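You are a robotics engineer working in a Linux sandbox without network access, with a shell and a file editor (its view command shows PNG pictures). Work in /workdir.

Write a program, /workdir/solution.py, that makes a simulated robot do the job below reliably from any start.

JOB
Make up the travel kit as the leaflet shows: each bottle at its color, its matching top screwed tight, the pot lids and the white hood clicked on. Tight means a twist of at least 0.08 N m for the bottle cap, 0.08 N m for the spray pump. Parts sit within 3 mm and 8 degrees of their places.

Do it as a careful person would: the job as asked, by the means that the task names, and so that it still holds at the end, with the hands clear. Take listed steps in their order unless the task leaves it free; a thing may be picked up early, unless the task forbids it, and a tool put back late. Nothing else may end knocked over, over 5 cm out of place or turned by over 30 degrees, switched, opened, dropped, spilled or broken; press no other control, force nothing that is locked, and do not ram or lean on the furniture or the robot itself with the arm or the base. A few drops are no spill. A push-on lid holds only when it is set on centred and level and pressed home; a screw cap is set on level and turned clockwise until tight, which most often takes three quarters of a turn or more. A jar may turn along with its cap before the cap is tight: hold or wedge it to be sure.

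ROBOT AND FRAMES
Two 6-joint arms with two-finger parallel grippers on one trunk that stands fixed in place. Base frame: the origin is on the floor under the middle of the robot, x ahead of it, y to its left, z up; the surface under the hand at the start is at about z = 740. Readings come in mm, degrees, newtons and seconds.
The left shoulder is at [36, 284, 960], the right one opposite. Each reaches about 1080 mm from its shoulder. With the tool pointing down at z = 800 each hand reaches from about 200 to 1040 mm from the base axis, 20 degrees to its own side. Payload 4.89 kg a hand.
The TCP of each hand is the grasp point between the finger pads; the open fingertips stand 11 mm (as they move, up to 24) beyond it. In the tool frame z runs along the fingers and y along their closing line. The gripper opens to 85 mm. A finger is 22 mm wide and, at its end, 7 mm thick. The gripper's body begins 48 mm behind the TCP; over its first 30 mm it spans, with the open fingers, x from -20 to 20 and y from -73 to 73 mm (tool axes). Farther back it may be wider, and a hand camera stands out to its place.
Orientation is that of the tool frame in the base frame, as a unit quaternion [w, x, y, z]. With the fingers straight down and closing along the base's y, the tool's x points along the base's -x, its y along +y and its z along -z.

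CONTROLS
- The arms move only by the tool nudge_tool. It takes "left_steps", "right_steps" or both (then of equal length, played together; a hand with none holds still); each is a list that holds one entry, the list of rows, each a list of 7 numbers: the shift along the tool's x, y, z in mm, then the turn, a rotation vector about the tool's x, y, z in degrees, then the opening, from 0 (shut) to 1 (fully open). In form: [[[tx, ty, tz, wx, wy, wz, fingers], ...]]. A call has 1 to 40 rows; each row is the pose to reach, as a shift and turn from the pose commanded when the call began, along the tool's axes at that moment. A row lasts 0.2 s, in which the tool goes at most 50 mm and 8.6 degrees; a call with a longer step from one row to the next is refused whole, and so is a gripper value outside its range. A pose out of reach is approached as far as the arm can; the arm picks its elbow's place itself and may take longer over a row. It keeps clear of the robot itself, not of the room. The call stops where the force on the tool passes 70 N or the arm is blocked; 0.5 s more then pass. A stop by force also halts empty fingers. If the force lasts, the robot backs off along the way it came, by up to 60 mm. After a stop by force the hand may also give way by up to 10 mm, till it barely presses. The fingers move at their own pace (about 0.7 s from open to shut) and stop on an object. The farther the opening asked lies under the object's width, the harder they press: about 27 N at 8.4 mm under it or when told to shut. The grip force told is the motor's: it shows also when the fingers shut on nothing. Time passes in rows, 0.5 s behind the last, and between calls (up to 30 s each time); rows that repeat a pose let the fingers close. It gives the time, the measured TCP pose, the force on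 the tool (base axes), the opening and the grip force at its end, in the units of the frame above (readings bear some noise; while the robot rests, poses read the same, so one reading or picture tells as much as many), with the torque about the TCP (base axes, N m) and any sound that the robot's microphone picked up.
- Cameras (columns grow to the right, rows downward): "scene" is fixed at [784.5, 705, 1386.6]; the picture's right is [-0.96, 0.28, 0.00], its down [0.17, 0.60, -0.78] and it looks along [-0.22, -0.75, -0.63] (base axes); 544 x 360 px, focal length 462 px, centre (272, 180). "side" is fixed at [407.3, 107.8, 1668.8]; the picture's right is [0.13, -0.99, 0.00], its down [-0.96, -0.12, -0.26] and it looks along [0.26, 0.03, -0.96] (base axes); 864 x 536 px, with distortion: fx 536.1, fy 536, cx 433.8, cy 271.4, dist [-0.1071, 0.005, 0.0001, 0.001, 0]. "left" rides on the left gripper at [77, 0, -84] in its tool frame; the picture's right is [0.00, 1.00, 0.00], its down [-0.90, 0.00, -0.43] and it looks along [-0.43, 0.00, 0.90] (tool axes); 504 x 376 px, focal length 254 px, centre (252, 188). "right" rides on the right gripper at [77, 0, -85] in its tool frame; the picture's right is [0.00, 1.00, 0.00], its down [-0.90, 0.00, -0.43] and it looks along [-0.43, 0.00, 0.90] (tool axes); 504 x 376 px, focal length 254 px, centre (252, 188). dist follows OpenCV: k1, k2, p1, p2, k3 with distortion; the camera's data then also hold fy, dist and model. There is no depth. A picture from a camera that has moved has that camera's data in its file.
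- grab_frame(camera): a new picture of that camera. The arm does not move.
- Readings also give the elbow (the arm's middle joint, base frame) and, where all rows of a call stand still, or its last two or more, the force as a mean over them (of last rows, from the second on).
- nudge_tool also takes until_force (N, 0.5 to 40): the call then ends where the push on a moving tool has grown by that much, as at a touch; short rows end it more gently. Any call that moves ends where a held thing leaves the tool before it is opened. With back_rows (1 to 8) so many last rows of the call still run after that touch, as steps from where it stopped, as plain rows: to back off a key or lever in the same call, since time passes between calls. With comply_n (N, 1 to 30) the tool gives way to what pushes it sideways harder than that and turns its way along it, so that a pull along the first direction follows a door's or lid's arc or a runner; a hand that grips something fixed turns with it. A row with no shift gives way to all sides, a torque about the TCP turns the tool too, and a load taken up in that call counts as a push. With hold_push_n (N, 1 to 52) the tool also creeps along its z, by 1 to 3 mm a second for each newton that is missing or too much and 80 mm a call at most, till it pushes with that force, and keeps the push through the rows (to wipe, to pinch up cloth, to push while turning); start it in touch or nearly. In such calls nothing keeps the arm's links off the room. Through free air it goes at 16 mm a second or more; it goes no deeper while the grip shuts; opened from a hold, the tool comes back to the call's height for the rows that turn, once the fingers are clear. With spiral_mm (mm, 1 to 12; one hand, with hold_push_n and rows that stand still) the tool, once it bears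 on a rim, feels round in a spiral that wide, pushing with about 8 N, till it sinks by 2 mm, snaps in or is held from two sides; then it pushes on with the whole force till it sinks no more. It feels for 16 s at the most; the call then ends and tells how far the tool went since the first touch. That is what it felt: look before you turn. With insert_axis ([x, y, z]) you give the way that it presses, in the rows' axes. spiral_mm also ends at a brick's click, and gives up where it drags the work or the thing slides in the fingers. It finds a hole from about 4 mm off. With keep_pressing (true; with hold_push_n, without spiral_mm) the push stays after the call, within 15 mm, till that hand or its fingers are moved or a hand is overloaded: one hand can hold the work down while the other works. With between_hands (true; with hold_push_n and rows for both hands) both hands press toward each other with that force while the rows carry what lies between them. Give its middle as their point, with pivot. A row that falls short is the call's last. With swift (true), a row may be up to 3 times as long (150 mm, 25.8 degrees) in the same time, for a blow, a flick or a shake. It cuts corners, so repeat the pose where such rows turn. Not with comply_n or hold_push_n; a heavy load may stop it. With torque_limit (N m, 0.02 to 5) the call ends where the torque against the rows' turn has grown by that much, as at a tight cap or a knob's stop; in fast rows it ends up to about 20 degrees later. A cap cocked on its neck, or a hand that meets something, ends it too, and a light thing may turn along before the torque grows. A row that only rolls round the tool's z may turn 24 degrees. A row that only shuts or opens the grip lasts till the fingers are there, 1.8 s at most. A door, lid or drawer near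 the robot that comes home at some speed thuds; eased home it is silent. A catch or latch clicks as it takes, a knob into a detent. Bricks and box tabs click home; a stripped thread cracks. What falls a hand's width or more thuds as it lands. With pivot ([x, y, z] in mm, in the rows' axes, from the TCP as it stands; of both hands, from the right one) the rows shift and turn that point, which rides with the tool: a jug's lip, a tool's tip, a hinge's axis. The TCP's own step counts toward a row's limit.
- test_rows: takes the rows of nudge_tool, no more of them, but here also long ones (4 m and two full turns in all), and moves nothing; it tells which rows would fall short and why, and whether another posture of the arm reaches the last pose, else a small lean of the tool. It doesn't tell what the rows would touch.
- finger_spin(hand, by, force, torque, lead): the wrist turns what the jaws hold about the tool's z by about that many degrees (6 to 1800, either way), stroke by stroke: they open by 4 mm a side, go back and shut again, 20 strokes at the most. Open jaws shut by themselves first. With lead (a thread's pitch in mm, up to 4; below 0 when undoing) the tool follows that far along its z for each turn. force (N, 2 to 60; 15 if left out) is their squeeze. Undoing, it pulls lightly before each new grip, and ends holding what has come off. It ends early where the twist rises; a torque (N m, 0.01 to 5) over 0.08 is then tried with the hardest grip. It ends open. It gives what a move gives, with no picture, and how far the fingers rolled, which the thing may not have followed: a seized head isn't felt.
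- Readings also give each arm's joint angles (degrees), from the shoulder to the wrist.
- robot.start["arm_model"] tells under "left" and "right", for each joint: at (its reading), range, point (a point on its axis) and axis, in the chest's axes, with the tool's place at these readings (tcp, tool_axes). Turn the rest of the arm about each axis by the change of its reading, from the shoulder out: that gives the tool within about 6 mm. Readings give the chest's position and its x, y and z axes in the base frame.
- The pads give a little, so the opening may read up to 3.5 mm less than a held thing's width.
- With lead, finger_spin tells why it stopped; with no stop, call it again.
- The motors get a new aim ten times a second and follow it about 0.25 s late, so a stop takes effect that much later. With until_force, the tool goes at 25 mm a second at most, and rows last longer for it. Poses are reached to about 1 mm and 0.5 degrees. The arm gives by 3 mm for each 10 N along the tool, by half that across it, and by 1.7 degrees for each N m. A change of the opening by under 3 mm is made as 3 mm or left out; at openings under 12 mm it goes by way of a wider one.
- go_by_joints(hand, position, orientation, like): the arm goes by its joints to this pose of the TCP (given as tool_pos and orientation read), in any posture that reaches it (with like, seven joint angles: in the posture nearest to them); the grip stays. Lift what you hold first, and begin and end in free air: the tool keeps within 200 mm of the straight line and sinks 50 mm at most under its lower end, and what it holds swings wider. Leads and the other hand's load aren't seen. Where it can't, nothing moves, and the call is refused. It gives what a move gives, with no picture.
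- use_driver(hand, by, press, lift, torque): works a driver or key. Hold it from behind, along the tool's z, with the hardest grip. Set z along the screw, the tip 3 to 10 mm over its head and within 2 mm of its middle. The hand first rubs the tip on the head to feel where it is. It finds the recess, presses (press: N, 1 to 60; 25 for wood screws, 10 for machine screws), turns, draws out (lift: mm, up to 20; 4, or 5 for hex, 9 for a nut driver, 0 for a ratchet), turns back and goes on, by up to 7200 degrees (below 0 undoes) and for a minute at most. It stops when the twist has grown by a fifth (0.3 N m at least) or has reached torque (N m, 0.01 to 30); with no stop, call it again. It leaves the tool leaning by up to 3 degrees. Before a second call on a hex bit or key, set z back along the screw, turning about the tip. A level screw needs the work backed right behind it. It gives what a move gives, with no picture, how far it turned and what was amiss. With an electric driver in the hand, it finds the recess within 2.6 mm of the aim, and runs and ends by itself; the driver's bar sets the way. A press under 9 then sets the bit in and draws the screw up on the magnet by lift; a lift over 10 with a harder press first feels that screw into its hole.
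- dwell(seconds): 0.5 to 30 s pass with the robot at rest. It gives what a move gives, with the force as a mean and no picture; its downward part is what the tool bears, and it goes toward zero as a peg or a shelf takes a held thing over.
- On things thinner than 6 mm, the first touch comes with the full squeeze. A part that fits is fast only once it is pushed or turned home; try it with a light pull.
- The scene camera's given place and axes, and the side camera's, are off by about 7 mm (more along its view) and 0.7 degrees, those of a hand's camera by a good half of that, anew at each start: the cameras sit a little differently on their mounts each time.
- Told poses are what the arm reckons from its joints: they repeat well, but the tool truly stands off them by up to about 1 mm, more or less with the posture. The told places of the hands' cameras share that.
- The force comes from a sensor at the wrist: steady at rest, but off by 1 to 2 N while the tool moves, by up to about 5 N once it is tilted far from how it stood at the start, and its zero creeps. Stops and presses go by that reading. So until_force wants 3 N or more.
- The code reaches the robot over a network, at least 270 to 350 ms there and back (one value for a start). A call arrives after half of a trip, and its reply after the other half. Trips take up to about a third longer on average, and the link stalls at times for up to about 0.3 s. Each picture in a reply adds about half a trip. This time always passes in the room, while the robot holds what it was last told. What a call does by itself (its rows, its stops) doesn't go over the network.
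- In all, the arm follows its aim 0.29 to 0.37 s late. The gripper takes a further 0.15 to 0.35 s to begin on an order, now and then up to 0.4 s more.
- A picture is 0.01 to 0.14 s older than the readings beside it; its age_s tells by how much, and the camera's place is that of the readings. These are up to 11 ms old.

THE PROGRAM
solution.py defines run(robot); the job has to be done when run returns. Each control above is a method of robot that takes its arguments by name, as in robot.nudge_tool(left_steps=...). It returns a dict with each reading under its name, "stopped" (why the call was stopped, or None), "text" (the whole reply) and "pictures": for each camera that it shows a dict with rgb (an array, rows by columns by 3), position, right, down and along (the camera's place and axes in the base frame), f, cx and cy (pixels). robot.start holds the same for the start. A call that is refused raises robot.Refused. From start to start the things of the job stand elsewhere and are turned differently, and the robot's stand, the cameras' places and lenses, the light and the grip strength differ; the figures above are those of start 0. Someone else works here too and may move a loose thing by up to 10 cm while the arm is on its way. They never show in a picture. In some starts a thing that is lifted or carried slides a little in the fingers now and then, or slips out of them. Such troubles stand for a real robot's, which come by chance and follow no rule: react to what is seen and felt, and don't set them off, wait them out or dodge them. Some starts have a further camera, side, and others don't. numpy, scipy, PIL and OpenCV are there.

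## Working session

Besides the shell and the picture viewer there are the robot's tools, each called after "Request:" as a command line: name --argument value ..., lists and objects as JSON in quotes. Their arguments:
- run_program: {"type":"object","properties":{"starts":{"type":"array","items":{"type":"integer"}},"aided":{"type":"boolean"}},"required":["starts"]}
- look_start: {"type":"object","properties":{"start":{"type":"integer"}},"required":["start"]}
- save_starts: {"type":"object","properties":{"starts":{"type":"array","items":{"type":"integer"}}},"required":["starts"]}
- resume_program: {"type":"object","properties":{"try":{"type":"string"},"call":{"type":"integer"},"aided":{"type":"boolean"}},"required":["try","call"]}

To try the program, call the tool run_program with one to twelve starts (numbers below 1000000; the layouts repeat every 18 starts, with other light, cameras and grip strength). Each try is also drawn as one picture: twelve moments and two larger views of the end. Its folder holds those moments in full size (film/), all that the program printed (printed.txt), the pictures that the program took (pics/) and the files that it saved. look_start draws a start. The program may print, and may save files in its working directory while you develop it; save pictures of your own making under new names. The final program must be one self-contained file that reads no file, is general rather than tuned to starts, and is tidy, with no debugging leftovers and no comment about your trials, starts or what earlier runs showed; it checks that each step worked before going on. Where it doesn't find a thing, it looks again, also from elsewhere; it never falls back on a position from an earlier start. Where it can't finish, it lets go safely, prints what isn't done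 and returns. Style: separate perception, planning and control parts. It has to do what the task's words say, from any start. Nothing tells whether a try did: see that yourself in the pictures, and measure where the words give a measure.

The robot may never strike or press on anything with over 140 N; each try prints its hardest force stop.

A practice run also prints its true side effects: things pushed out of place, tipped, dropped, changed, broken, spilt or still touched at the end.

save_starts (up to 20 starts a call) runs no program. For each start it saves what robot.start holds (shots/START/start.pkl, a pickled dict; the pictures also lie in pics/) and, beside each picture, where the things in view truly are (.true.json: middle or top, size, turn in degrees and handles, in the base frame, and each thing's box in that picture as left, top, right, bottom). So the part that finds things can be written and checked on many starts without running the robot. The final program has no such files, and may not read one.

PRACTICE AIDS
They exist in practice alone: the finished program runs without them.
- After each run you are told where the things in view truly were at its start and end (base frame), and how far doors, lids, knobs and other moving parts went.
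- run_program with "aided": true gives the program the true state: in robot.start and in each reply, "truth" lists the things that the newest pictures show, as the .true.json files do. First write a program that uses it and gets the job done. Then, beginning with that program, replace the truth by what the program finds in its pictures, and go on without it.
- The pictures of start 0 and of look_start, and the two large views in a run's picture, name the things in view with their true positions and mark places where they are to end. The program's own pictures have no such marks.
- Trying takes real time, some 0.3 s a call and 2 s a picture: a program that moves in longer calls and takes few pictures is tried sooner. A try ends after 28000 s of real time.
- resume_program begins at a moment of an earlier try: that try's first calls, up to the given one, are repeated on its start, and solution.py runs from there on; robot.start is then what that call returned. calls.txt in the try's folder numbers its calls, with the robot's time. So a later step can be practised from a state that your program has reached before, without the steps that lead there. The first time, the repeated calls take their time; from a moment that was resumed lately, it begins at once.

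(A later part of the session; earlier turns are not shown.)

```bash
cd /workdir; cat src/d_planning.py src/e_control.py
```

```text
# ======================================================================================
# Planning
# ======================================================================================

TALLEST_PART = 95.0


class Setback(Exception):
    """An attempt did not work out; the message says what was seen or felt."""


class Relief:
    """The heights of what stands on the table, widened by several margins.

    It is drawn in the caddy's frame. Behind the caddy the leaflets lean back toward a wall, and the
    next work place begins beyond the scrap tray; these are kept clear of as a whole.
    """

    MARGINS, TABLE = (1.5, 4, 8, 16), 2.0
    ORIGIN, SIZE = np.array([-520, -420]), (1000, 900)
    LEAFLET_FOOT, LEAFLET_SLOPE, LEAFLET_TOP = 98, 1.96, 270
    WALL, WALL_MARGIN = 315, 105
    NEIGHBOUR, NEIGHBOUR_TOP = -375, 190

    def __init__(self, frame, bodies=(), floor=0.0):
        self.to_map = inverse(frame)
        self.floor = floor
        x, y = np.arange(self.SIZE[0]) + self.ORIGIN[0], np.arange(self.SIZE[1]) + self.ORIGIN[1]
        self.layers = []
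        for margin in self.MARGINS:
            behind = np.clip((y + margin - self.LEAFLET_FOOT) * self.LEAFLET_SLOPE, self.TABLE,
                             self.LEAFLET_TOP + margin)
            beside = self.NEIGHBOUR_TOP * (x < self.NEIGHBOUR + margin)
            self.layers.append(np.maximum.outer(beside, behind).astype(np.float32))
        for body in [Body(FENCE, frame), *bodies]:
            self._draw(body)

    def _cells(self, points):
        cells = np.rint(points[..., :2] - self.ORIGIN).astype(int)
        return np.clip(cells, 0, np.subtract(self.SIZE, 1))

    def _draw(self, body):
        points = transform(self.to_map @ body.pose, body.shape.dense_skin)
        cells = self._cells(points)
        low = np.maximum(cells.min(0) - 18, 0)
        high = np.minimum(cells.max(0) + 19, self.SIZE)
        patch = np.full(high - low, -99, np.float32)
        np.maximum.at(patch, tuple((cells - low).T), points[:, 2])
        for margin, layer in zip(self.MARGINS, self.layers):
            disc = cv2.getStructuringElement(cv2.MORPH_ELLIPSE, (2 * int(margin + 0.5) + 1,) * 2)
            window = layer[low[0]:high[0], low[1]:high[1]]
            np.maximum(window, cv2.dilate(patch, disc) + 0.6 * margin, out=window)

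    def overlap(self, points, level=-1):
        """How far each set of points would have to rise to be clear by that level's margin."""
        return self._overlaps(points, [level])[0]

    def crowding(self, points):
        """How close each set of points comes to things; infinite where it would touch them."""
        touch, *nearness = self._overlaps(points, range(len(self.MARGINS)))
        costs = np.array([4, 1.5, 0.6]) @ ramp(np.array(nearness), 0, 12)
        return np.where(touch > 0, np.inf, costs)

    def _overlaps(self, points, levels):
        points = transform(self.to_map, points)
        cells = self._cells(points) @ (self.SIZE[1], 1)
        return [(np.maximum(self.layers[level].take(cells), self.floor) - points[..., 2]).max(-1)
                for level in levels]

    def wall_room(self, model, tools):
        """How much nearer to the wall the arm's joints may come, at each tool pose."""
        joints = np.nan_to_num(transform(self.to_map, model.solve(tools)[1]))
        return self.WALL - self.WALL_MARGIN - joints[..., 1].max(axis=1)

    def room(self, spots):
        """How far the bare table reaches round each spot."""
        bare = np.uint8(self.layers[0] <= self.TABLE)
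        cells = self._cells(transform(self.to_map, spots))
        return cv2.distanceTransform(bare, cv2.DIST_L2, 5)[cells[:, 0], cells[:, 1]]


def rise_needed(model, relief, tools, carried):
    """How far each tool pose must rise for the hand, its load and the arm to pass freely."""
    return np.maximum(relief.overlap(transform(tools, carried)),
                      relief.overlap(model.link_points(tools)) + 15)


def sweep(start, goal, long_way):
    """Tool poses from start to goal, with the yaw turned the short or the long way round."""
    (lean_a, yaw_a), (lean_b, yaw_b) = lean_and_yaw(start), lean_and_yaw(goal)
    spin = wrapped(yaw_b - yaw_a)
    spin -= long_way * np.copysign(360, spin)
    way = goal[:3, 3] - start[:3, 3]
    count = int(max(length(way) / 28, np.hypot(spin, length(lean_b - lean_a)) / 7.5)) + 1
    return np.array([shift(start[:3, 3] + t * way) @ turn(lean_a + t * (lean_b - lean_a))
                     @ pointing_down(yaw_a + t * spin) for t in np.linspace(0, 1, count + 1)])


def plan_route(model, relief, start, goal, carried):
    """Poses that lead up from start, over everything in between, and to goal or above it."""
    least_slack = min(model.slack(start[None])[0], 0) - 5
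    least_room = min(relief.wall_room(model, start[None])[0] - 1, -10)
    detours = [shift(model.base + spot) @ pointing_down(180) for spot in model.DETOURS]
    for stops in ([start, goal], *([start, detour, goal] for detour in detours)):
        for ways in itertools.product((False, True), repeat=len(stops) - 1):
            tools = np.concatenate([sweep(*leg) for leg in zip(stops, stops[1:], ways)])
            heights = tools[:, 2, 3] + rise_needed(model, relief, tools, carried)
            heights = np.maximum(heights, min(start[2, 3], goal[2, 3]))
            padded = np.pad(heights, 1, mode="edge")
            heights = np.max([padded[:-2], heights, padded[2:]], axis=0)
            heights[[0, -1]] = np.maximum(heights[[0, -1]], tools[[0, -1], 2, 3])
            hump = np.minimum(np.maximum.accumulate(heights),
                              np.maximum.accumulate(heights[::-1])[::-1])
            tools[:, 2, 3] = np.maximum(hump, tools[:, 2, 3])
            rolls = model.solve(tools)[0][:, -1]
            if (model.slack(tools).min() > least_slack and np.abs(np.diff(rolls)).max() < 60
                    and relief.wall_room(model, tools).min() > least_room):
                return [tools[0], *tools]
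    raise Setback("there is no clear way for the arm")


def plan_view(model, relief, target, distance, yaw, pitch, gap=FULL_GAP):
    """The reachable pose nearest to the wanted one that has target in the hand camera's view.

    Gives how much it differs from the wish, and the pose.
    """
    aim = transform(CAMERA_ON_TOOL, unit(np.array([0, -0.16, 1])) * distance)
    options = list(itertools.product(range(-165, 181, 15), (-35, -22, -10, 0, 12, 25, 38)))
    tools = np.array([shift(target) @ pointing_down(yaw + a, b) @ shift(-aim) for a, b in options])
    rises = np.maximum(rise_needed(model, relief, tools, gripper_points(gap)), 0)
    tools[:, 2, 3] += rises
    costs = np.array([abs(a) / 30 + abs(b - pitch) / 15 for a, b in options]) + rises / 20
    costs[(model.slack(tools) < 4) | (relief.wall_room(model, tools) < 0)] = np.inf
    return costs.min(), tools[costs.argmin()]


def plan_parking(model, relief):
    """A pose beside the robot where the hand is out of the other arm's way and view."""
    tools = np.array([shift(model.base + model.PARKING + X * ahead) @ pointing_down(180)
                      for ahead in (0, -40, 40)])
    return tools[np.argmin(rise_needed(model, relief, tools, gripper_points(FULL_GAP)) > 0)]


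MAX_LEAN = 56.0
LOOK_HEIGHT = 55.0
SPARE_AREA = ((-320, 185), (-170, 50))


@lru_cache(maxsize=None)
def grasps_on(shape, hold):
    """Tool poses in a part's frame that pinch the hold and nothing wider, and how poor each is."""
    tip, span = fingertip(hold.width), hold.high - hold.low
    if hold.by_ends:
        return np.array([shift(shape.middle) @ turn(X, side) @ shift(Z * (depth - tip))
                         for side in (90, -90) for depth in (6, 0)]), np.array([1.0, 2.0] * 2)
    pitches = [pitch for pitch in range(-180, 180, 5) if pitch % 15 == 0 or 30 < pitch % 90 < 60]
    heights = np.arange(hold.low - 7.5, hold.high + 8, 2 if span < 30 else 4)
    places = np.array([shift((x, 0, z)) for x in range(-12, 13, 2) for z in heights])
    turns = np.array([pointing_down(0, pitch) @ shift(-Z * tip) for pitch in pitches])
    poses = (places[:, None] @ turns).reshape(-1, 4, 4)
    axis = np.linspace(hold.low, hold.high, 40)
    x, _, z = transform(inverse(poses), axis[:, None] * Z).T
    pinched = (np.abs(x) < 9) & (z < tip - 2) & (z > tip - 36)
    count = pinched.sum(axis=0) + 1e-6
    contact = span * count / len(axis)
    costs = (14 / contact + np.abs(np.sum(x * pinched, axis=0)) / count / 7
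             + np.abs(axis @ pinched / count - shape.middle[2]) / 60
             + 0.7 * (np.abs(poses[:, 0, 2] * poses[:, 2, 2]) > 0.01))
    x, y, z = transform(inverse(poses), shape.coarse_skin).T
    too_wide = (np.abs(x) < 14) & (z < tip + 3) & (np.abs(y) > hold.width / 2 + 0.5)
    too_deep = (np.abs(x) < 23) & (z < tip - 42)
    good = (contact > 3.5) & ~np.any(too_wide | too_deep, axis=0)
    return poses[good], costs[good]


def symmetric_poses(shape, pose):
    """The poses in which a shape fills the same space as at pose."""
    if not shape.is_round:
        return np.array([pose @ turn(Z, roll) for roll in range(0, 360, 90)])
    level = azimuth(pose[2, :3])
    return np.array([pose @ turn(Z, level + roll) for roll in range(0, 360, 15)])


def resting_places(relief, part, tilt):
    """Poses at this tilt on the freest spots of the table."""
    grid = itertools.product(*(range(low, high + 1, 10) for low, high in SPARE_AREA), [0.0])
    spots = transform(inverse(relief.to_map), np.array(list(grid)))
    room = relief.room(spots) - part.shape.radius
    merit = np.minimum(room, 45) - length(spots - part.centre) / 20
    chosen = []
    for index in np.argsort(-merit):
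        if room[index] > -10 and all(length(spots[index] - other) > 45 for other in chosen):
            chosen.append(spots[index])
    leaning = turn(Y, tilt) @ shift(-part.shape.middle)
    rise = -transform(leaning, part.shape.corners)[:, 2].min()
    poses = np.array([shift(spot + Z * rise) @ turn(Z, yaw) @ leaning
                      for spot in chosen[:5] for yaw in range(0, 360, 30)]).reshape(-1, 4, 4)
    return poses[relief.overlap(transform(poses, part.shape.coarse_skin), 1) < relief.TABLE + 1]


@dataclass
class Transfer:
    """How a part is moved: by which arm, between which poses of the part, held how."""
    cost: float
    arm: int
    part: Body
    source: np.ndarray
    target: np.ndarray
    grasp: np.ndarray
    width: float
    opening: float
    to_seat: bool = False


class GraspPlanner:
    """Chooses the arm and the grasp for one part among the other things on the table.

    tried are the tool poses of earlier attempts, which are avoided where there is a choice.
    """

    def __init__(self, models, arm_costs, frame, bodies, part, tried=()):
        self.models, self.arm_costs, self.frame = models, np.array(arm_costs), frame
        self.tried = tried
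        self.part, self.others = part, [body for body in bodies if body is not part]
        self.relief = Relief(frame, self.others)

    def about(self, part, without=()):
        """A planner for this or another part, as if some things were not there."""
        bodies = [body for body in (self.part, *self.others) if body not in without]
        return GraspPlanner(self.models, self.arm_costs, self.frame, bodies, part, self.tried)

    def _rough_costs(self, tools, width, opening):
        """The cost of each tool pose's lean; infinite where the fingers' ends have no room."""
        lean = angle_between(tools[..., :3, 2], -Z)
        usable = (lean < MAX_LEAN) & (np.abs(tools[..., 2, 1]) < 0.45)
        ends = np.vstack([finger_ends(width), finger_ends(opening)])
        usable[usable] = self.relief.overlap(transform(tools[usable], ends), 0) <= 0
        return np.where(usable, (lean / 40) ** 2, np.inf)

    def _costs(self, tools, width, opening):
        """For each arm, how awkward each tool pose is; infinite where blocked or out of reach."""
        shape, tools = tools.shape[:-2], tools.reshape(-1, 4, 4)
        costs = np.tile(self._rough_costs(tools, width, opening), (len(self.models), 1))
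        for pose in self.tried:
            costs += 2.0 * ((length(tools[:, :3, 3] - pose[:3, 3]) < 15)
                            & (length(tools[:, :3, :3] - pose[:3, :3]).max(axis=1) < 0.35))
        for arm_costs, model in zip(costs, self.models):
            usable = np.isfinite(arm_costs)
            slack = np.minimum(*(model.slack(raised(tools[usable], rise)) for rise in (0, 100)))
            links = self.relief.overlap(model.link_points(tools[usable]))
            free = (slack > 0) & (links < -15) & (self.relief.wall_room(model, tools[usable]) > 0)
            arm_costs[usable] += np.where(free, ramp(slack, 20, 0) + ramp(links, -50, -15), np.inf)
        usable = np.flatnonzero(np.isfinite(costs.min(axis=0)))
        for batch in np.array_split(usable, len(usable) // 200 + 1):
            points = transform(tools[batch], gripper_points(round(opening)))
            costs[:, batch] += self.relief.crowding(points)
        return costs.reshape(len(costs), *shape)

    def _camera_costs(self, tools):
        """The camera is best on the side away from the leaflet, where it looks at the caddy."""
        return 0.5 * (1 + tools[..., :3, 0] @ self.frame[:3, 1])

    def _best_of(self, grasps, grasp_costs, width, sources, targets, target_costs):
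        openings = np.minimum((width + 15, width + 8), FULL_GAP)
        picks = np.concatenate([self._costs(sources[:, None] @ grasps, width, opening) + 1.2 * rank
                                for rank, opening in enumerate(openings)], axis=1)
        usable = np.isfinite(picks.min(axis=(0, 1)))
        if not usable.any():
            return None
        picks, grasps, tools = picks[..., usable], grasps[usable], targets[:, None] @ grasps[usable]
        places = self._costs(tools, width, openings[1]) + self._camera_costs(tools) + target_costs
        totals = (picks.min(axis=1) + places.min(axis=1) + self.arm_costs[:, None]
                  + grasp_costs[usable])
        arm, best = np.unravel_index(totals.argmin(), totals.shape)
        if np.isinf(totals[arm, best]):
            return None
        rank, source = divmod(picks[arm, :, best].argmin(), len(sources))
        return Transfer(totals[arm, best], arm, self.part, sources[source],
                        targets[places[arm, :, best].argmin()], grasps[best], width, openings[rank])

    def transfer(self, targets, hold, steepest=180, target_costs=0.0):
        """The least awkward way to one of the target poses by this hold, or None.

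        steepest limits the angle between the fingers and the part's axis.
        """
        sources = symmetric_poses(self.part.shape, self.part.pose)
        grasps, costs = grasps_on(self.part.shape, hold)
        bounds = np.where(angle_between(grasps[:, :3, 2], -Z) <= steepest + 1, costs, np.inf)
        for poses in (sources, targets):
            usable = np.isfinite(bounds)
            bounds[usable] += self._rough_costs(poses[:, None] @ grasps[usable], hold.width,
                                                hold.width + 8).min(axis=0, initial=np.inf)
        order = np.argsort(bounds)[:np.isfinite(bounds).sum()]
        if len(order) > 200:
            order = order[np.unique(np.geomspace(1, len(order), 260).astype(int)) - 1]
        best = None
        for first in range(0, len(order), 12):
            batch = order[first:first + 12]
            if best and best.cost < bounds[batch[0]] + self.arm_costs[best.arm] + 2.5:
                break
            plan = self._best_of(grasps[batch], costs[batch], hold.width, sources, targets,
                                 np.reshape(target_costs, (-1, 1)))
            if plan and (not best or plan.cost < best.cost):
                best = plan
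        return best

    def _ease_of_righting(self, poses):
        """How awkward it would be to take the part, lying at each pose, with leaning fingers."""
        hold = self.part.kind.holds[0]
        grasps = np.array([shift(Z * (hold.low + hold.high) / 2) @ pointing_down(0, pitch)
                           @ shift(-Z * (fingertip(hold.width) + 2)) for pitch in (-45, 45)])
        rolled = np.array([symmetric_poses(self.part.shape, pose) for pose in poses])
        tools = rolled[:, :, None] @ grasps
        return self._costs(tools, hold.width, hold.width + 15).min(axis=(0, 2, 3))

    def to_table(self, tilt, holds, for_righting=False):
        """A transfer to a free spot of the table, where the part is to rest at this tilt."""
        targets = resting_places(self.relief, self.part, tilt)
        costs = self._ease_of_righting(targets) if for_righting and len(targets) else 0.0
        plans = [self.transfer(targets, hold, target_costs=costs + 2 * (hold is not holds[0]))
                 for hold in holds]
        return min(filter(None, plans), key=lambda plan: plan.cost, default=None)

    def progress(self, seat):
        """A transfer to the seat, or else to the table in a posture or place nearer to that."""
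        kind, tilt = self.part.kind, self.part.tilt
        seats, main = symmetric_poses(kind.shape, seat), kind.holds[0]
        plan = self.transfer(seats, main, 20 if kind.stands_firm else MAX_LEAN)
        if not plan and kind.stands_firm:
            if upright := self.to_table(0, [main]):
                return upright
            plan = self.transfer(seats, main)
        if plan:
            return replace(plan, to_seat=True)
        lying = [rest for rest in kind.tilts if 0 < rest < 180]
        if tilt > 20:
            plan = self.to_table(min(lying, key=lambda rest: abs(rest - tilt)),
                                 kind.holds if 60 < tilt < 120 else [main], True)
        return plan or self.set_aside()

    def set_aside(self):
        """A transfer to a freer spot that leaves the part's posture as it is."""
        kind, tilt = self.part.kind, self.part.tilt
        return self.to_table(min(kind.tilts, key=lambda rest: abs(rest - tilt)),
                             kind.holds if 60 < tilt < 120 else kind.holds[:1])

    def from_above(self, point, width=0, opening=0, turning=False):
        """The arm and the upright tool pose whose fingertips, shut to width, are at a point."""
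        tools = np.array([shift(point + Z * fingertip(width)) @ pointing_down(yaw)
                          for yaw in range(0, 360, 15)])
        costs = self._costs(tools, opening, opening) + self._camera_costs(tools)
        costs += self.arm_costs[:, None]
        if turning:
            costs += np.nan_to_num([np.abs(model.solve(tools)[0][:, -1]) / 100
                                    for model in self.models])
        arm, best = np.unravel_index(costs.argmin(), costs.shape)
        if np.isinf(costs[arm, best]):
            raise Setback(f"there is no room for the hand above the {self.part.kind.name}")
        return arm, tools[best]

    def drag(self, rank):
        """How shut fingers draw the lying part toward more room: arm, tool pose and stroke.

        The part rolls across its axis and slides along it; rank picks the best way or the next.
        """
        hold = self.part.kind.holds[0]
        top = transform(self.part.pose, Z * (hold.low + hold.high) / 2) + Z * hold.width / 2
        along = unit(self.part.pose[:3, 2] * (1, 1, 0))
        strokes = np.kron([[1], [-1]], [24 * np.cross(Z, along), 36 * along])
        stroke = strokes[np.argsort(-self.relief.room(top + strokes))[rank]]
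        return *self.from_above(top - 4 * unit(stroke)), stroke


def plan_move(planner, seat, loose):
    """The next transfer on the part's way to its seat; if it is hemmed in, one of a neighbour.

    Gives None where neither can be taken.
    """
    part = planner.part
    if plan := planner.progress(seat):
        return plan
    neighbours = sorted((other for other in loose if other is not part),
                        key=lambda other: length(other.centre - part.centre))
    for count in (1, 2, 3):
        if planner.about(part, without=neighbours[:count]).progress(seat):
            for other in neighbours[:count][::-1]:
                if plan := planner.about(other).set_aside():
                    return plan
    return None

# ======================================================================================
# Control
# ======================================================================================


class Hand:
    """One arm with its gripper and camera."""

    def __init__(self, robot, side):
        self.robot, self.side = robot, side
        self.model = ArmModel(side, robot.start)
        self.calibration = Calibration()
        self.sounds = []
        self._read(robot.start)
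        self.opening = self.gap
        self._forget_aim()

    def _read(self, reply):
        w, x, y, z = reply[f"{self.side}_orientation"]
        self.pose = make_pose(Rotation.from_quat([x, y, z, w]).as_matrix(),
                              reply[f"{self.side}_tool_pos"])
        self.gap = reply[f"{self.side}_finger_gap"]
        self.sounds += [line for line in reply["text"].splitlines() if line.startswith("heard")]

    def _forget_aim(self):
        self.aim, self.arrivals = self.pose.copy(), 0

    def _refine_aim(self):
        """Rows count from the commanded pose, which the arrivals in free air tell on average."""
        miss = self.pose[:3, 3] - self.aim[:3, 3]
        twist = rotation_vector(self.pose @ inverse(self.aim))
        self.arrivals = 1 if length(miss) > 2.2 or length(twist) > 1.5 else self.arrivals + 1
        share = 1 / min(self.arrivals, 8)
        self.aim = shift(share * miss) @ turned_about(self.aim, self.aim[:3, 3], share * twist)

    def _call(self, control, **arguments):
        """Use one of the robot's controls; gives its reply."""
        try:
            reply = control(**arguments)
        except self.robot.Refused as refusal:
            raise Setback(f"the robot refused: {refusal}") from refusal
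        self._read(reply)
        return reply

    def _nudge(self, poses, **options):
        rows = []
        for pose in poses:
            step = inverse(self.aim) @ pose
            rows.append([*step[:3, 3].tolist(), *rotation_vector(step).tolist(),
                         float(min(self.opening / FULL_GAP, 1))])
        options[f"{self.side}_steps"] = [rows]
        return self._call(self.robot.nudge_tool, **options)["stopped"]

    def _send(self, poses, **options):
        stop = self._nudge(poses, **options)
        self.aim = poses[-1].copy()
        if stop and "as much as was asked" not in stop:
            self._forget_aim()
            raise Setback(stop.split(";")[0])
        return bool(stop)

    def _divide(self, poses, step):
        rows, last = [], self.aim
        for pose in poses:
            way, twist = pose[:3, 3] - last[:3, 3], rotation_vector(pose @ inverse(last))
            count = int(max(length(way) / step, length(twist) / 8.2)) + 1
            rows += [shift(t * way) @ turned_about(last, last[:3, 3], t * twist)
                     for t in np.arange(1, count + 1) / count]
            last = pose
        return rows

    def move(self, *poses, step=32):
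        """Go through free air along these poses."""
        rows = self._divide([*poses, poses[-1]], step)
        for first in range(0, len(rows), 21):
            self._send(rows[first:first + 21])
        self._refine_aim()

    def travel(self, relief, goal, opening=None, load=()):
        """Go to goal, or as close above it as is free, with load as points in the tool frame.

        The fingers take a new opening on the way, once they have risen clear.
        """
        carried = np.vstack([swept_points(max(self.gap, opening or 0)), *load])
        route = plan_route(self.model, relief, self.aim, goal, carried)
        if opening:
            if abs(opening - self.gap) > 3 and route[0][2, 3] > self.aim[2, 3] + 25:
                self.move(route[0])
            self.opening = opening
        self.move(*route)
        if length(self.pose[:3, 3] - route[-1][:3, 3]) > 6:
            self.move(route[-1])
        if length(self.pose[:3, 3] - route[-1][:3, 3]) > 6:
            raise Setback("the arm fell short of its goal")

    def feel(self, goal, force, step):
        """Go straight toward goal until something pushes back; tells whether something did."""
        direction = unit(goal[:3, 3] - self.aim[:3, 3])
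        rows = self._divide([goal], step)
        for first in range(0, len(rows), 40):
            if self._send(rows[first:first + 40], until_force=force):
                short = (self.pose[:3, 3] - self.aim[:3, 3]) @ direction
                self.aim = shift(short * direction) @ self.aim
                return True
        return False

    def seek(self, force, radius):
        """Bear down on a rim and feel round in a spiral until the held part sinks in."""
        self._nudge([self.aim] * 3, hold_push_n=force, spiral_mm=radius,
                    insert_axis=(-self.aim[2, :3]).tolist())
        self._forget_aim()

    def drag(self, stroke, force):
        """Bear down on what is under the fingertips, and draw them over it."""
        rows = self._divide([shift(stroke) @ self.aim], 3)
        self._nudge([self.aim] * 4 + rows, hold_push_n=force)
        self._forget_aim()

    def set_opening(self, opening):
        self.opening = opening
        self._send([self.aim])

    def look(self):
        picture = self.robot.grab_frame(camera=self.side)["pictures"][self.side]
        return View(picture, self.calibration, self.pose, self.gap)

    def hoist(self, height):
        self.move(raised(self.aim, height))

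    def grip(self, width):
        """Shut the fingers; tells whether they stopped on something of this width."""
        self.set_opening(0.0)
        return -4.0 < self.gap - width < 2.5

    def twist(self, angle, **options):
        """Turn what is between the fingers; gives how far, and whether the torque was reached."""
        reply = self._call(self.robot.finger_spin, hand=self.side, by=angle, force=20, **options)
        self._forget_aim()
        self.opening = self.gap
        return abs(reply["fingers rolled"]), "torque asked" in (reply["stopped"] or "")
```

```bash
cd /workdir; sed -n 1,330p src/f_job.py
```

```text
# ======================================================================================
# The job
# ======================================================================================

ATTEMPTS, MOST_SETBACKS = 10, 30
TIGHT_TORQUE, THREAD_LEAD, LEAST_TURN = 0.18, 3.0, 180.0
CLICK_FORCE = 27.0


@dataclass(eq=False)
class Step:
    """One part's place in the kit: in the caddy, or on the part of an earlier step.

    On a rim the part would stand higher by rim; slack is how much higher it sits before it is
    screwed or pressed home. part is the part once it is there, turned how far it has been screwed.
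    """
    kind: Kind
    offset: tuple
    rim: float
    base: "Step" = None
    fastening: str = None
    slack: float = 0.0
    part: Body = None
    turned: float = 0.0
    fastened: bool = False
    done: bool = False
    attempts: int = 0
    drags: int = 0
    tried: list = field(default_factory=list)


def leaflet_steps():
    bottles = {colour: Step(BOTTLES[colour], pocket, 18)
               for colour, pocket in BOTTLE_POCKETS.items()}
    caps = [Step(kind, (0, 0, 66.5), 11.5, bottles[colour], "screw", 5.2)
            for colour, kind in CAPS.items()]
    pump = Step(PUMP, (0, 0, 14.3), 11.5, bottles["pink"], "screw", 5.2)
    hood = Step(HOOD, (0, 0, 70), 17.5, pump, "press", 3.0)
    pots = [Step(POT, pocket, 8) for pocket in POT_POCKETS]
    lids = [Step(LID, (0, 0, 20), 6.6, pot, "press", 1.0) for pot in pots]
    return [*bottles.values(), *caps, pump, hood, *pots, *lids, Step(FUNNEL, FUNNEL_HOLE, 15)]


@dataclass
class Load:
    """A part in the fingers.

    in_hand is its pose in the tool frame and appearance that pose as the hand's camera alone
    tells it; taken_from is the tool pose that took it.
    """
    part: Body
    width: float
    in_hand: np.ndarray
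    appearance: np.ndarray
    taken_from: np.ndarray

    @property
    def points(self):
        return transform(self.in_hand, self.part.shape.coarse_skin)


class Bench:
    """What is known of the table: the caddy, the fixtures, and the loose and seated parts."""

    def __init__(self):
        self.steps = leaflet_steps()
        self.caddy = None
        self.fixtures, self.loose = [], []
        self.surveyed = self.all_found = False

    def bodies(self, without=None):
        seated = [step.part for step in self.steps if step.part]
        return [body for body in (self.caddy, *self.fixtures, *seated, *self.loose)
                if body is not without]

    def relief(self, without=None):
        return Relief(self.caddy.pose, self.bodies(without))

    def airspace(self):
        """The relief for travel: above every loose part, wherever someone may have put it."""
        heights = [part.shape.height for part in self.loose if part.kind is not PUMP]
        heights.append(POT.shape.height if self.surveyed and self.all_found else TALLEST_PART)
        return Relief(self.caddy.pose, self.bodies(), max(heights) + 8)

    def seat(self, step):
        """The pose in which the step's part is to end."""
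        return (self.seat(step.base) if step.base else self.caddy.pose) @ shift(step.offset)

    def sits_at(self, step, part):
        """Whether the part is on the step's seat, as far down as it should be by now."""
        miss = transform(inverse(self.seat(step)), part.pose[:3, 3])
        highest = 2.5 if step.fastened else step.slack + 2.5
        return length(miss[:2]) < 4 and -2.5 < miss[2] < highest and part.tilt < 6

    def unseat(self, step):
        """Count the step's part as loose again, so that it is taken off and set on anew."""
        self.loose.append(step.part)
        step.part = None

    def track_caddy(self, views, spread, reaches, hidden_by=()):
        """Set the caddy, and what sits in it, to where the views show it."""
        others = [*self.bodies(without=self.caddy), *hidden_by]
        caddy = fit_pose(self.caddy, views, spread, others, reaches=reaches)
        verdict = judge(caddy, views, others)
        if verdict.seen and verdict.edges < PLAUSIBLE:
            raise Setback("the caddy is not where it was")
        for step in self.steps:
            if step.part:
                step.part.pose = caddy.pose @ inverse(self.caddy.pose) @ step.part.pose
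        self.caddy.pose = caddy.pose

    def track(self, part, views, spread=ON_TABLE, hidden_by=(), axes=np.eye(3), least=PLAUSIBLE):
        """Set the part to where the views show it; tells whether they do."""
        others = [*self.bodies(without=part), *hidden_by]
        fitted = fit_pose(part, views, spread, others, axes)
        if judge(fitted, views, others).score < least:
            return False
        part.pose = fitted.pose
        return True

    def next_step(self):
        """The first step of the leaflet that is open and can be tried, or None."""
        return next((step for step in self.steps if not step.done and step.attempts < ATTEMPTS
                     and (not step.base or step.base.done)), None)

    def missing(self):
        """The kinds of part that are still needed but whose place is not known."""
        kinds = [step.kind for step in self.steps if not step.part]
        for part in self.loose:
            kinds.remove(part.kind)
        return kinds

    def measure(self, part, views):
        """A copy of a seated part where the views show it relative to the caddy, and a verdict."""
        caddy = fit_pose(self.caddy, views, UPRIGHT, self.bodies(without=self.caddy))
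        bias, others = caddy.pose @ inverse(self.caddy.pose), self.bodies(without=part)
        fitted = fit_pose(Body(part.shape, bias @ part.pose), views, UPRIGHT, others)
        return Body(part.shape, inverse(bias) @ fitted.pose), judge(fitted, views, others)

    def inspect(self, views):
        """Measure the topmost seated parts; reopens and gives the steps that are out of place."""
        covered, reopened = [step.base for step in self.steps if step.part], []
        for step in [step for step in self.steps if step.part and step not in covered]:
            part, verdict = self.measure(step.part, views)
            if verdict.seen <= 1:
                continue
            if verdict.score >= PLAUSIBLE and self.sits_at(step, part):
                step.part.pose = part.pose
                step.done = step.fastened or not step.fastening
            else:
                step.part, step.done, self.surveyed = None, False, False
                reopened.append(step)
        return reopened

    def update(self, views):
        """Check the known things against views of the whole table, and search for the others."""
        if judge(self.caddy, views, self.bodies(without=self.caddy)).edges < CONVINCING:
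            self.track_caddy(views, (5, 5, 0.01, 0.01, 0.01, 3), (9, 5, 3, 1.5))
        self.loose = [part for part in self.loose if self.track(part, views, least=CONVINCING)]
        for shape in FIXTURES:
            if not self._fixture(shape):
                fixture = find(shape, (0,), self.caddy, views, self.bodies(without=self.caddy),
                               CONVINCING)
                self.fixtures += [fixture] if fixture else []
        self.search(views, CONVINCING)
        if self.inspect(views):
            self.search(views, CONVINCING)
        self.all_found = bool(self._fixture(PUMP_STAND)) and not self.missing()

    def search(self, views, least):
        """Search for the missing parts: the coloured and the large ones first."""
        for kind in sorted(self.missing(), key=lambda kind: (kind.shape.anchor[0] == "white",
                                                             -kind.shape.radius)):
            self._search_for(kind, views, least)

    def _fixture(self, shape):
        return next((fixture for fixture in self.fixtures if fixture.shape is shape), None)

    def _search_for(self, kind, views, least):
        """Find one more part of this kind, be it on a seat, in its stand or anywhere."""
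        steps = [step for step in self.steps
                 if step.kind is kind and not step.part and (not step.base or step.base.part)]
        guesses = [raised(self.seat(step), rise) for step in steps
                   for rise in (0, step.slack, step.rim)]
        others = self.bodies(without=self.caddy)
        if kind is PUMP:
            stands = [fixture.pose for fixture in self.fixtures if fixture.shape is PUMP_STAND]
            stands += scan(kind.shape, 0, self.caddy, views, others, 2)
            guesses += [raised(pose, 4) for pose in stands]
        part = find(kind.shape, kind.tilts, self.caddy, views, others, least, guesses)
        if part:
            part.kind = kind
            if step := next((step for step in steps if self.sits_at(step, part)), None):
                step.part = part
            else:
                self.loose.append(part)


class Job:
    """Carries out the leaflet's steps with one hand at a time while the other is parked."""

    # Where to look from: the spot in the caddy's frame, the distance, the tool's yaw and pitch.
    CALIBRATION_LOOKS = (((0, 15), 230, 0, 25), ((0, 15), 220, 0, -22), ((0, 15), 220, 90, 12),
                         ((-120, -10), 250, 0, 8), ((0, 15), 220, -90, 12), ((120, -10), 250, 0, 8))
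    CLOSE_LOOKS = (((0, -10), 135, 0, 0), ((-15, 0), 135, 90, 0))
    SURVEY_LOOKS = (((140, 0), 270, 0, 12), ((130, -130), 270, 0, 12), ((-40, -130), 270, 0, 12),
                    ((-230, -130), 270, 0, 12), ((-220, 0), 270, 0, 12), ((-40, 10), 260, 0, 25))
    SECOND_LOOKS = (((140, 20), 230, 70, 12), ((130, -150), 230, -70, 0), ((0, 30), 230, 70, 12),
                    ((-80, -150), 230, 70, 0), ((-290, -120), 250, -70, 12),
                    ((-200, 30), 230, 70, 12))
    FINAL_LOOKS = (((0, 0), 230, 55, -22), ((0, 0), 230, 0, -22), ((0, 0), 230, -55, -22))

    def __init__(self, robot):
        self.robot = robot
        self.hands = [Hand(robot, side) for side in ("left", "right")]
        self.models = [hand.model for hand in self.hands]
        self.hand = None
        self.bench = Bench()
        self.held = None

    # ---- Sharing the table between the arms

    def arm_costs(self):
        return [0.0 if hand is self.hand else 1.5 for hand in self.hands]

    def planner(self, part, tried=()):
        return GraspPlanner(self.models, self.arm_costs(), self.bench.caddy.pose,
                            self.bench.bodies(), part, tried)

    def park(self, hand):
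        airspace = self.bench.airspace()
        hand.travel(airspace, plan_parking(hand.model, airspace))

    def use(self, arm):
        hand = self.hands[arm]
        if hand is not self.hand:
            self.park(self.hands[1 - arm])
            self.hand = hand
        return hand

    # ---- Looking

    def look_at(self, spot, distance, yaw, pitch, arm_costs=None, closely=False):
        """A view of a spot of the table, by whichever hand takes it more easily.

        To look closely the hand leaves the airspace, so that is only for spots known to be free.
        """
        frame, airspace = self.bench.caddy.pose, self.bench.airspace()
        relief = self.bench.relief() if closely else airspace
        plans = [plan_view(model, relief, transform(frame, np.array([*spot, 20.0])), distance,
                           azimuth(-frame[:3, 1]) + yaw, pitch) for model in self.models]
        costs = np.add([cost for cost, _ in plans], arm_costs or self.arm_costs())
        if np.isinf(costs.min()):
            return []
        hand, tool = self.use(costs.argmin()), plans[costs.argmin()][1]
        hand.travel(airspace, tool, FULL_GAP)
        if closely:
            hand.feel(tool, 5, 5)
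        return [hand.look()]

    def locate_caddy(self):
        """Find the caddy from where the hands are, or else by turning them about."""
        def spot(hands):
            scene = self.robot.grab_frame(camera="scene")["pictures"]["scene"]
            return find_caddy([hand.look() for hand in hands]) or find_caddy([View(scene)])

        caddy = spot(self.hands)
        for yaw, hand in itertools.product((180, 120, 240, 60), self.hands):
            if not caddy:
                position = hand.aim[:3, 3] * (1, 1, 0) + Z * (TABLE_GUESS + 340)
                hand.hoist(position[2] - hand.aim[2, 3])
                hand.move(*sweep(hand.aim, shift(position) @ pointing_down(yaw, 10), False))
                caddy = spot([hand])
        if not caddy:
            raise Setback("the caddy was not found")
        self.bench.caddy = caddy

    def calibrate(self, arm):
        """Fit the caddy and the hand camera's true place to views from several sides.

        Gives the caddy and those views.
        """
        only = [0 if other == arm else np.inf for other in range(2)]
        camera = self.hands[arm].calibration = Calibration()
        views = [view for look in self.CALIBRATION_LOOKS for view in self.look_at(*look, only)]
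        caddy = find_caddy(views[:1]) or find_caddy(views[1:])
        if not caddy:
            raise Setback("the caddy does not show from close by")
        caddy = fit_pose(caddy, views, (8, 8, 8, 0.01, 0.01, 3), camera=camera,
                         reaches=(16, 12, 8, 5, 3, 1.5))
        for view in views:
            del view.clear
        camera.grey = caddy_grey(caddy, views)
        if judge(caddy, views).edges < CONVINCING:
            raise Setback("the hand camera could not be calibrated")
        self.bench.caddy = caddy
        views += [view for look in self.CLOSE_LOOKS for view in self.look_at(*look, only, True)]
        return fit_pose(caddy, views, (2, 2, 2, 0.001, 0.001, 1), camera=camera), views

    def calibrate_both(self):
        """Calibrate both hand cameras, so that they agree on the table's height."""
        results = [self.calibrate(arm) for arm in (1, 0)]
        height = np.mean([caddy.pose[2, 3] for caddy, _ in results])
        for caddy, views in results:
            caddy.pose = raised(caddy.pose, height - caddy.pose[2, 3])
            self.bench.caddy = fit_pose(caddy, views, (2, 2, 0.001, 0.001, 0.001, 1),
                                        camera=views[0].calibration)

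    def get_bearings(self):
        """Find the caddy and calibrate both hand cameras on it; tells whether that worked."""
        for _ in range(3):
            try:
                self.locate_caddy()
                self.calibrate_both()
                return True
            except Setback as setback:
                print(f"Setting up: {setback}")
        return False

    def views_from(self, looks, extra_yaw=0):
        return [view for spot, distance, yaw, pitch in looks
                for view in self.look_at(spot, distance, yaw + extra_yaw, pitch)]

    def survey(self, attempts):
        """Look over the whole table, and again from ever other sides if a part does not show."""
        self.bench.surveyed = False
        views = self.views_from(self.SURVEY_LOOKS)
        self.bench.update(views)
        if not self.bench.all_found:
```

```bash
cd /workdir; sed -n 330,600p src/f_job.py; cat dev/build.py; cat dev/hook.py
```

```text
        if not self.bench.all_found:
            views += self.views_from(self.SECOND_LOOKS, -45 * (attempts % 4))
            self.bench.update(views)
            self.bench.search(views, PLAUSIBLE)
        self.bench.surveyed = True

    def confirm(self, part, leeway):
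        """Look at the part from where the hand is; gives the small shift since it was last seen.

        So close to the hand its colour may be lost in shade, and from low down it may be hidden.
        """
        views, others = [self.hand.look()], self.bench.bodies(without=part)
        seen = fit_pose(part, views, CLOSE_BY, others)
        verdict = judge(seen, views, others)
        if verdict.seen < 0.4:
            return np.eye(4)
        if max(verdict.score, verdict.edges - 0.15) < PLAUSIBLE:
            raise Setback(f"the {part.kind.name} is not where it was")
        if length((seen.centre - part.centre)[:2]) > leeway:
            raise Setback(f"the {part.kind.name} has shifted")
        before, part.pose = part.pose, raised(seen.pose, part.centre[2] - seen.centre[2])
        return part.pose @ inverse(before)

    # ---- Moving a part

    def reach(self, part, tool, opening):
        """Bring the open fingers round the part, looking at it from above and once there."""
        hand = self.hand
        hand.travel(self.bench.airspace(), raised(tool, LOOK_HEIGHT), opening)
        tool = self.confirm(part, 5) @ tool
        hand.move(raised(tool, hand.aim[2, 3] - tool[2, 3]))
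        if hand.feel(tool, 5, 5) and hand.pose[2, 3] > tool[2, 3] + 2.5:
            raise Setback(f"the hand met something beside the {part.kind.name}")
        tool = self.confirm(part, 4) @ tool
        if length((tool - hand.aim)[:2, 3]) > 0.9:
            hand.move(shift((tool - hand.aim)[:3, 3] * (1, 1, 0)) @ hand.aim)

    def poise(self, part, tool):
        """Look at the part from above, and hold the shut fingers just over it; gives tool anew."""
        hand = self.hand
        hand.travel(self.bench.airspace(), raised(tool, 25), part.kind.width + 8)
        tool = self.confirm(part, 4) @ tool
        hand.set_opening(0.0)
        hand.move(raised(tool, hand.aim[2, 3] - tool[2, 3]), raised(tool, 5))
        return tool

    def drag_free(self, part, rank):
        """Draw a lying part out of a place where the fingers have no room beside it."""
        if not 45 < part.tilt < 135:
            raise Setback(f"the {part.kind.name} cannot be taken as it stands")
        arm, tool, stroke = self.planner(part).drag(rank)
        hand = self.use(arm)
        tool = self.poise(part, tool)
        hand.feel(raised(tool, -4), 3, 1)
        hand.drag(stroke, 3)
        hand.hoist(LOOK_HEIGHT)
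        self.bench.surveyed = False

    def pick(self, plan):
        hand, part = self.use(plan.arm), plan.part
        part.pose = plan.source
        self.reach(part, part.pose @ plan.grasp, plan.opening)
        if not hand.grip(plan.width):
            raise Setback(f"the fingers shut at {hand.gap:.0f} mm on the {part.kind.name}")
        self.bench.loose.remove(part)
        height = part.centre[2]
        part.pose = hand.pose @ inverse(plan.grasp)
        part.pose = raised(part.pose, height - part.centre[2])
        view = hand.look()
        self.bench.track(part, [view], GRIPPED, axes=turn(Z, azimuth(hand.pose[:3, 1]))[:3, :3])
        seen = fit_pose(part, [view], STILL_IN_HAND, axes=hand.pose[:3, :3])
        self.held = Load(part, plan.width, inverse(hand.pose) @ part.pose,
                         inverse(hand.pose) @ seen.pose, hand.aim)

    def carry(self, target):
        """Take the held part over its target, and see whether it has slid on the way."""
        hand, load = self.hand, self.held
        hand.travel(self.bench.airspace(), raised(target @ inverse(load.in_hand), LOOK_HEIGHT + 15),
                    load=load.points)
        if abs(hand.gap - load.width) > 4.5:
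            raise Setback(f"the {load.part.kind.name} is no longer in the fingers")
        view = hand.look()
        load.part.pose = hand.pose @ load.appearance
        seen = fit_in_hand(load.part, view)
        if not seen:
            raise Setback(f"the {load.part.kind.name} does not sit in the fingers as it should")
        slide = inverse(hand.pose) @ seen.pose @ inverse(load.appearance)
        if length(seen.centre - load.part.centre) > 1.2 or length(rotation_vector(slide)) > 3:
            load.in_hand, load.appearance = slide @ load.in_hand, slide @ load.appearance
        load.part.pose = hand.pose @ load.in_hand
        return view

    def lower(self, step, target):
        """Lower the held part onto target by feel; if it lands high, feel round for the way in.

        A screw top that has caught would take its bottle along, so in doubt it is left on.
        """
        hand, load = self.hand, self.held
        highest = step.rim + 1 if step.fastening == "screw" else (step.slack + step.rim) / 2
        tool = target @ inverse(load.in_hand)
        entry = max(self.bench.relief().overlap(transform(tool, load.points), 0), 0)
        hand.move(raised(tool, hand.aim[2, 3] - tool[2, 3]))
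        for radius in (3.5, 6):
            hand.move(raised(tool, entry + 6))
            hand.feel(raised(tool, -6), 4, 2)
            if hand.pose[2, 3] > tool[2, 3] + step.slack + 2.5:
                hand.seek(8, radius)
            height = hand.pose[2, 3] - tool[2, 3]
            if height < highest:
                return
            hand.hoist(entry + 6 - height)
        raise Setback(f"the {load.part.kind.name} stops {height:.0f} mm above its place")

    def release(self):
        """Open the fingers round the part, and draw them up clear of it."""
        self.hand.set_opening(max(self.held.width + 8, 12))
        self.held = None
        self.hand.hoist(LOOK_HEIGHT)

    def put_down(self, target):
        """Set the held part on the table, where it is loose again."""
        hand, load = self.hand, self.held
        tool = target @ inverse(load.in_hand)
        hand.move(raised(tool, hand.aim[2, 3] - tool[2, 3]), raised(tool, 15))
        hand.feel(raised(tool, -6), 3.5, 1.5)
        self.release()
        load.part.pose = target
        if self.bench.track(load.part, [hand.look()]):
            self.bench.loose.append(load.part)
        else:
            self.bench.surveyed = False

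    def bring(self, step):
        """Move a loose part for this step to its seat, or first to where it is easier to take."""
        bench = self.bench
        parts = [part for part in bench.loose if part.kind is step.kind]
        if not parts:
            raise Setback(f"no {step.kind.name} is in sight")
        seat = bench.seat(step)
        part = min(parts, key=lambda part: length(part.centre - seat[:3, 3]))
        plan = plan_move(self.planner(part, step.tried), raised(seat, step.slack), bench.loose)
        if not plan:
            step.drags += 1
            self.drag_free(part, rank=int(step.drags % 3 == 0))
            return
        step.turned, step.fastened = 0.0, False
        for hand in self.hands:
            hand.sounds.clear()
        step.tried.append(plan.source @ plan.grasp)
        self.pick(plan)
        step.tried.append(plan.target @ plan.grasp)
        view = self.carry(plan.target)
        if not plan.to_seat:
            self.put_down(plan.target)
            return
        bench.track_caddy([view], NUDGED, (5, 3, 1.5), [part])
        target = raised(bench.seat(step) @ inverse(seat) @ plan.target, -step.slack)
        if base := step.base:
            if not bench.track(base.part, [view], ON_TABLE, [part]):
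                raise Setback(f"the {base.kind.name} is not in its place")
            target = shift((base.part.pose - bench.seat(base))[:3, 3] * (1, 1, 0)) @ target
        self.lower(step, target)
        self.release()
        part.pose = raised(target, step.slack)
        step.part = part

    # ---- Fastening and checking

    def screw_tight(self, step):
        part, kind = step.part, step.kind
        opening = kind.width + 10
        collar = transform(part.pose, Z * (kind.holds[0].low + 3))
        arm, tool = self.planner(part).from_above(collar, kind.width, opening, turning=True)
        hand = self.use(arm)
        self.reach(part, tool, opening)
        if not hand.grip(kind.width):
            raise Setback(f"the fingers shut at {hand.gap:.0f} mm on the {kind.name}")
        hand.feel(raised(hand.aim, -2.5), 4, 0.8)
        angle, tight = hand.twist(900, torque=TIGHT_TORQUE, lead=THREAD_LEAD)
        step.turned += angle
        cocked = tight and step.turned < LEAST_TURN
        if cocked:
            hand.twist(-step.turned - 90)
        hand.set_opening(opening)
        hand.hoist(LOOK_HEIGHT)
        if cocked:
            self.bench.unseat(step)
            raise Setback(f"the {kind.name} jammed before it was screwed down")
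        if not tight:
            raise Setback(f"the {kind.name} has not come tight")

    def press_home(self, step):
        part = step.part
        arm, tool = self.planner(part).from_above(transform(part.pose, Z * part.shape.height))
        hand = self.use(arm)
        tool = self.poise(part, tool)
        hand.feel(raised(tool, -22), CLICK_FORCE, 0.7)
        hand.move(raised(tool, 25))
        hand.set_opening(part.kind.width + 8)
        if not any("snap" in sound for hand in self.hands for sound in hand.sounds):
            self.bench.unseat(step)
            raise Setback(f"the {part.kind.name} did not click")

    def check(self, step):
        """See that the step's part sits where it is to end."""
        step.part.pose = make_pose(step.part.pose[:3, :3], self.bench.seat(step)[:3, 3])
        self.confirm(step.part, 5)

    # ---- The order of things

    def let_go(self):
        """After a setback: put back what is still held, open the fingers, and rise."""
        hand, load, self.held = self.hand, self.held, None
        airspace = self.bench.airspace()
        if load:
            with contextlib.suppress(Setback):
                hand.set_opening(0.0)
                if hand.gap > 1.5:
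                    hand.travel(airspace, raised(load.taken_from, LOOK_HEIGHT), load=load.points)
                    hand.feel(raised(load.taken_from, -2), 4, 3)
        if hand.opening == 0:
            hand.set_opening(hand.gap + 9)
        rise = rise_needed(hand.model, airspace, hand.aim[None], gripper_points(round(hand.gap)))
        hand.hoist(np.clip(rise[0], 0, 120))

    def attempt(self, step):
        """Look over the table if that is due, and take the step as far as one move goes."""
        if not self.bench.surveyed:
            self.survey(step.attempts)
            if step is not self.bench.next_step():
                return
        if not step.part:
            self.bring(step)
        if step.part:
            if step.fastening and not step.fastened:
                (self.screw_tight if step.fastening == "screw" else self.press_home)(step)
                step.fastened = True
            self.check(step)
            step.done = True
        if not self.bench.next_step():
            self.bench.inspect(self.views_from(self.FINAL_LOOKS))

    def run(self):
        if not self.get_bearings():
            return
        setbacks = 0
        while (step := self.bench.next_step()) and setbacks < MOST_SETBACKS:
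            try:
                self.attempt(step)
            except Setback as setback:
                print(f"{step.kind.name}: {setback}")
                setbacks += 1
                self.bench.surveyed = False
                with contextlib.suppress(Setback):
                    self.let_go()
            step.attempts += 1
        with contextlib.suppress(Setback):
            self.park(self.hand)


def run(robot):
    job = Job(robot)
    job.run()
    undone = [step.kind.name for step in job.bench.steps if not step.done]
    print(f"Not done: {', '.join(undone)}" if undone else "The travel kit is made up.")
import sys,glob
src=''.join(open(f).read() for f in sorted(glob.glob('/workdir/src/*.py')))
extra=''.join(open(f).read() for f in sys.argv[1:])
open('/workdir/solution.py','w').write(src.rstrip('\n')+'\n'+extra)


# ---- development hooks (not part of the final program)
import pickle, time, traceback
_LOG=open('log.txt','w'); _REC=[]; _T=[0.0]; _TRUTH=[None]
np.set_printoptions(suppress=True,precision=1,linewidth=200)
def _log(*a): print('[%d %.0f]'%(len(_REC),_T[0]),*[str(x).replace('array','') for x in a],file=_LOG,flush=True)
class _Proxy:
    def __init__(s,r): s._r=r; s.start=r.start; s.Refused=r.Refused
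    def __getattr__(s,k):
        def call(**kw):
            o=getattr(s._r,k)(**kw); _REC.append((k,kw,o)); _T[0]=o.get('time',_T[0])
            if 'truth' in o: _TRUTH[0]=o['truth']
            ex=[l[:110] for l in o['text'].split('\n') if l and not l.startswith(('left','right','chest','time','stops so far','truth','stopped: the force on the tool changed')) and 'as much as was asked' not in l]
            if ex and k!='grab_frame': _log('   ',k,ex)
            return o
        return call
def _true(b):
    if not _TRUTH[0] or b.kind is None: return ''
    c=[t for t in _TRUTH[0] if b.kind.name.split()[-1] in t['name'].split()[-1]]
    if not c: return ''
    t=min(c,key=lambda t:length(b.centre-t['centre'])); return 'err %s tilt %s'%(b.centre-t['centre'],t['tilt'])
def _wrap(owner,name,after):
    g=globals(); f=getattr(owner,name) if owner else g[name]
    def w(*a,**k):
        t0=time.process_time(); r=f(*a,**k); after(r,time.process_time()-t0,*a,**k); return r
    setattr(owner,name,w) if owner else g.__setitem__(name,w)
_V=[None]
_wrap(None,'judge',lambda r,t,*a,**k:_V.__setitem__(0,r))
def _v(): return 'e%.2f c%.2f s%.1f'%(_V[0].edges,_V[0].colour,_V[0].seen)
_track=Bench.track
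def _tr(s,part,views,*a,**k):
    c=part.centre; r=_track(s,part,views,*a,**k)
    if len(views)==1 or not r: _log('  track',part.kind.name,r,_v(),'d',part.centre-c,_true(part))
    return r
Bench.track=_tr
_cf=Job.confirm
def _cf2(s,part,*a):
    c=part.centre
    try: return _cf(s,part,*a)
    finally: _log('  track',part.kind.name,'confirm',_v(),'d',part.centre-c,_true(part))
Job.confirm=_cf2
_tc=Bench.track_caddy
def _tc2(s,*a):
    p=s.caddy.pose; _tc(s,*a); _log('  caddy',_v(),'d',(s.caddy.pose-p)[:3,3],'yaw %.2f'%azimuth(s.caddy.pose[:3,0]))
Bench.track_caddy=_tc2
_wrap(Bench,'search',lambda r,t,s,v,least:_log('survey %.0fs'%t,len(v),len(s.fixtures),'; '.join('%s %s t%.0f %.2f'%(b.kind.name,transform(inverse(s.caddy.pose),b.centre).round(),b.tilt,judge(b,v,s.bodies(b)).score) for b in s.loose),'MISSING',[k.name for k in s.missing()]))
_wrap(Job,'calibrate',lambda r,t,s,a:pickle.dump({**{h.side:(h.calibration.correction,h.calibration.grey) for h in s.hands},'caddy':s.bench.caddy.pose},open('cal.pkl','wb')))
_wrap(Hand,'seek',lambda r,t,s,f,rad:_log('  seek',rad,'z %.1f'%s.pose[2,3]))
_wrap(Job,'carry',lambda r,t,s,tg:_log('  carried',_true(s.held.part)))
_wrap(Job,'calibrate',lambda r,t,s,a:_log('cal',a,_v(),s.bench.caddy.pose[:3,3],s.hands[a].calibration.correction[:3,3]))
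_wrap(None,'plan_move',lambda r,t,g,*a:_log('PLAN ROLL STAGE',g.part.kind.name) if not r else _log('PLAN',r.part.kind.name,'%.1fs'%t,'direct' if r.to_seat else 'STAGE %.0f'%angle_between(r.target[:3,2],Z),'cost %.1f arm %d w %.0f open %.0f'%(r.cost,r.arm,r.width,r.opening),'lean/yaw',[(round(length(l)),round(y)) for l,y in (lean_and_yaw(p@r.grasp) for p in (r.source,r.target))],'tip',transform(r.grasp,Z*fingertip(r.width))))
_wrap(None,'fit_in_hand',lambda r,t,p,v,*a:_log('  inhand',_v(),r and ((r.centre-p.centre)@v.tool[:3,:3],rotation_vector(r.pose@inverse(p.pose))@v.tool[:3,:3],_true(p),_true(r))))
_wrap(Hand,'feel',lambda r,t,s,goal,force,step:_log('  feel',force,r,'above goal',(s.pose-goal)[:3,3],'F',s.force))
_wrap(Hand,'grip',lambda r,t,s,w:_log('  grip',r,s.gap,s.squeeze))
_insp=Bench.inspect
def _insp2(s,views):
    out=[]
    for st in s.steps:
        if st.part and st not in [q.base for q in s.steps if q.part]:
            f,v=s.measure(st.part,views)
            out.append('%s %s %.2f s%.1f'%(st.kind.name,transform(inverse(s.seat(st)),f.pose[:3,3]),v.score,v.seen))
    if out: _log('inspect','; '.join(out))
    return _insp(s,views)
Bench.inspect=_insp2
def _vs_truth(r,t,s,views,least):
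    T={(q['name'],tuple(q['centre'])):q for k,kw,o in _REC[-30:] if k=='grab_frame' and any(o['pictures'][kw['camera']]['position'][0]==v.told[0,3] for v in views) for q in o.get('truth',[])}
    out=[]
    for (n,c),q in T.items():
        if n.split()[-1] in('bottle','cap','pump','hood','pot','lid','funnel') and n!='filter cap':
            m=[b for b in s.bodies() if b.kind and b.kind.name.split()[-1]==n.split()[-1]]
            b=min(m,key=lambda b:length(b.centre-c),default=None)
            if b is None or length(b.centre-c)>4.5 or abs(b.tilt-q['tilt'])>10: out.append('%s true %s t%d; got %s'%(n,transform(inverse(s.caddy.pose),np.array(c)).round(),q['tilt'],b and ((b.centre-c).round(),round(b.tilt))))
            elif q['tilt']>8: out.append('(%s t%d ok)'%(n,q['tilt']))
    if out: _log('TRUTH',' | '.join(out))
_wrap(Bench,'search',_vs_truth)
_wrap(Hand,'_read',lambda r,t,s,o:s.__dict__.update(squeeze=o[s.side+'_gripper_force'],force=np.array(o[s.side+'_wrist_force'])))
_si=Setback.__init__
Setback.__init__=lambda s,m:(_si(s,m),_log('SETBACK',m))[0]
_run=run
def run(robot):
    try: _run(_Proxy(robot))
    finally:
        pickle.dump((robot.start,_REC),open('rec.pkl','wb')); print('cpu %.0f'%time.process_time())
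```

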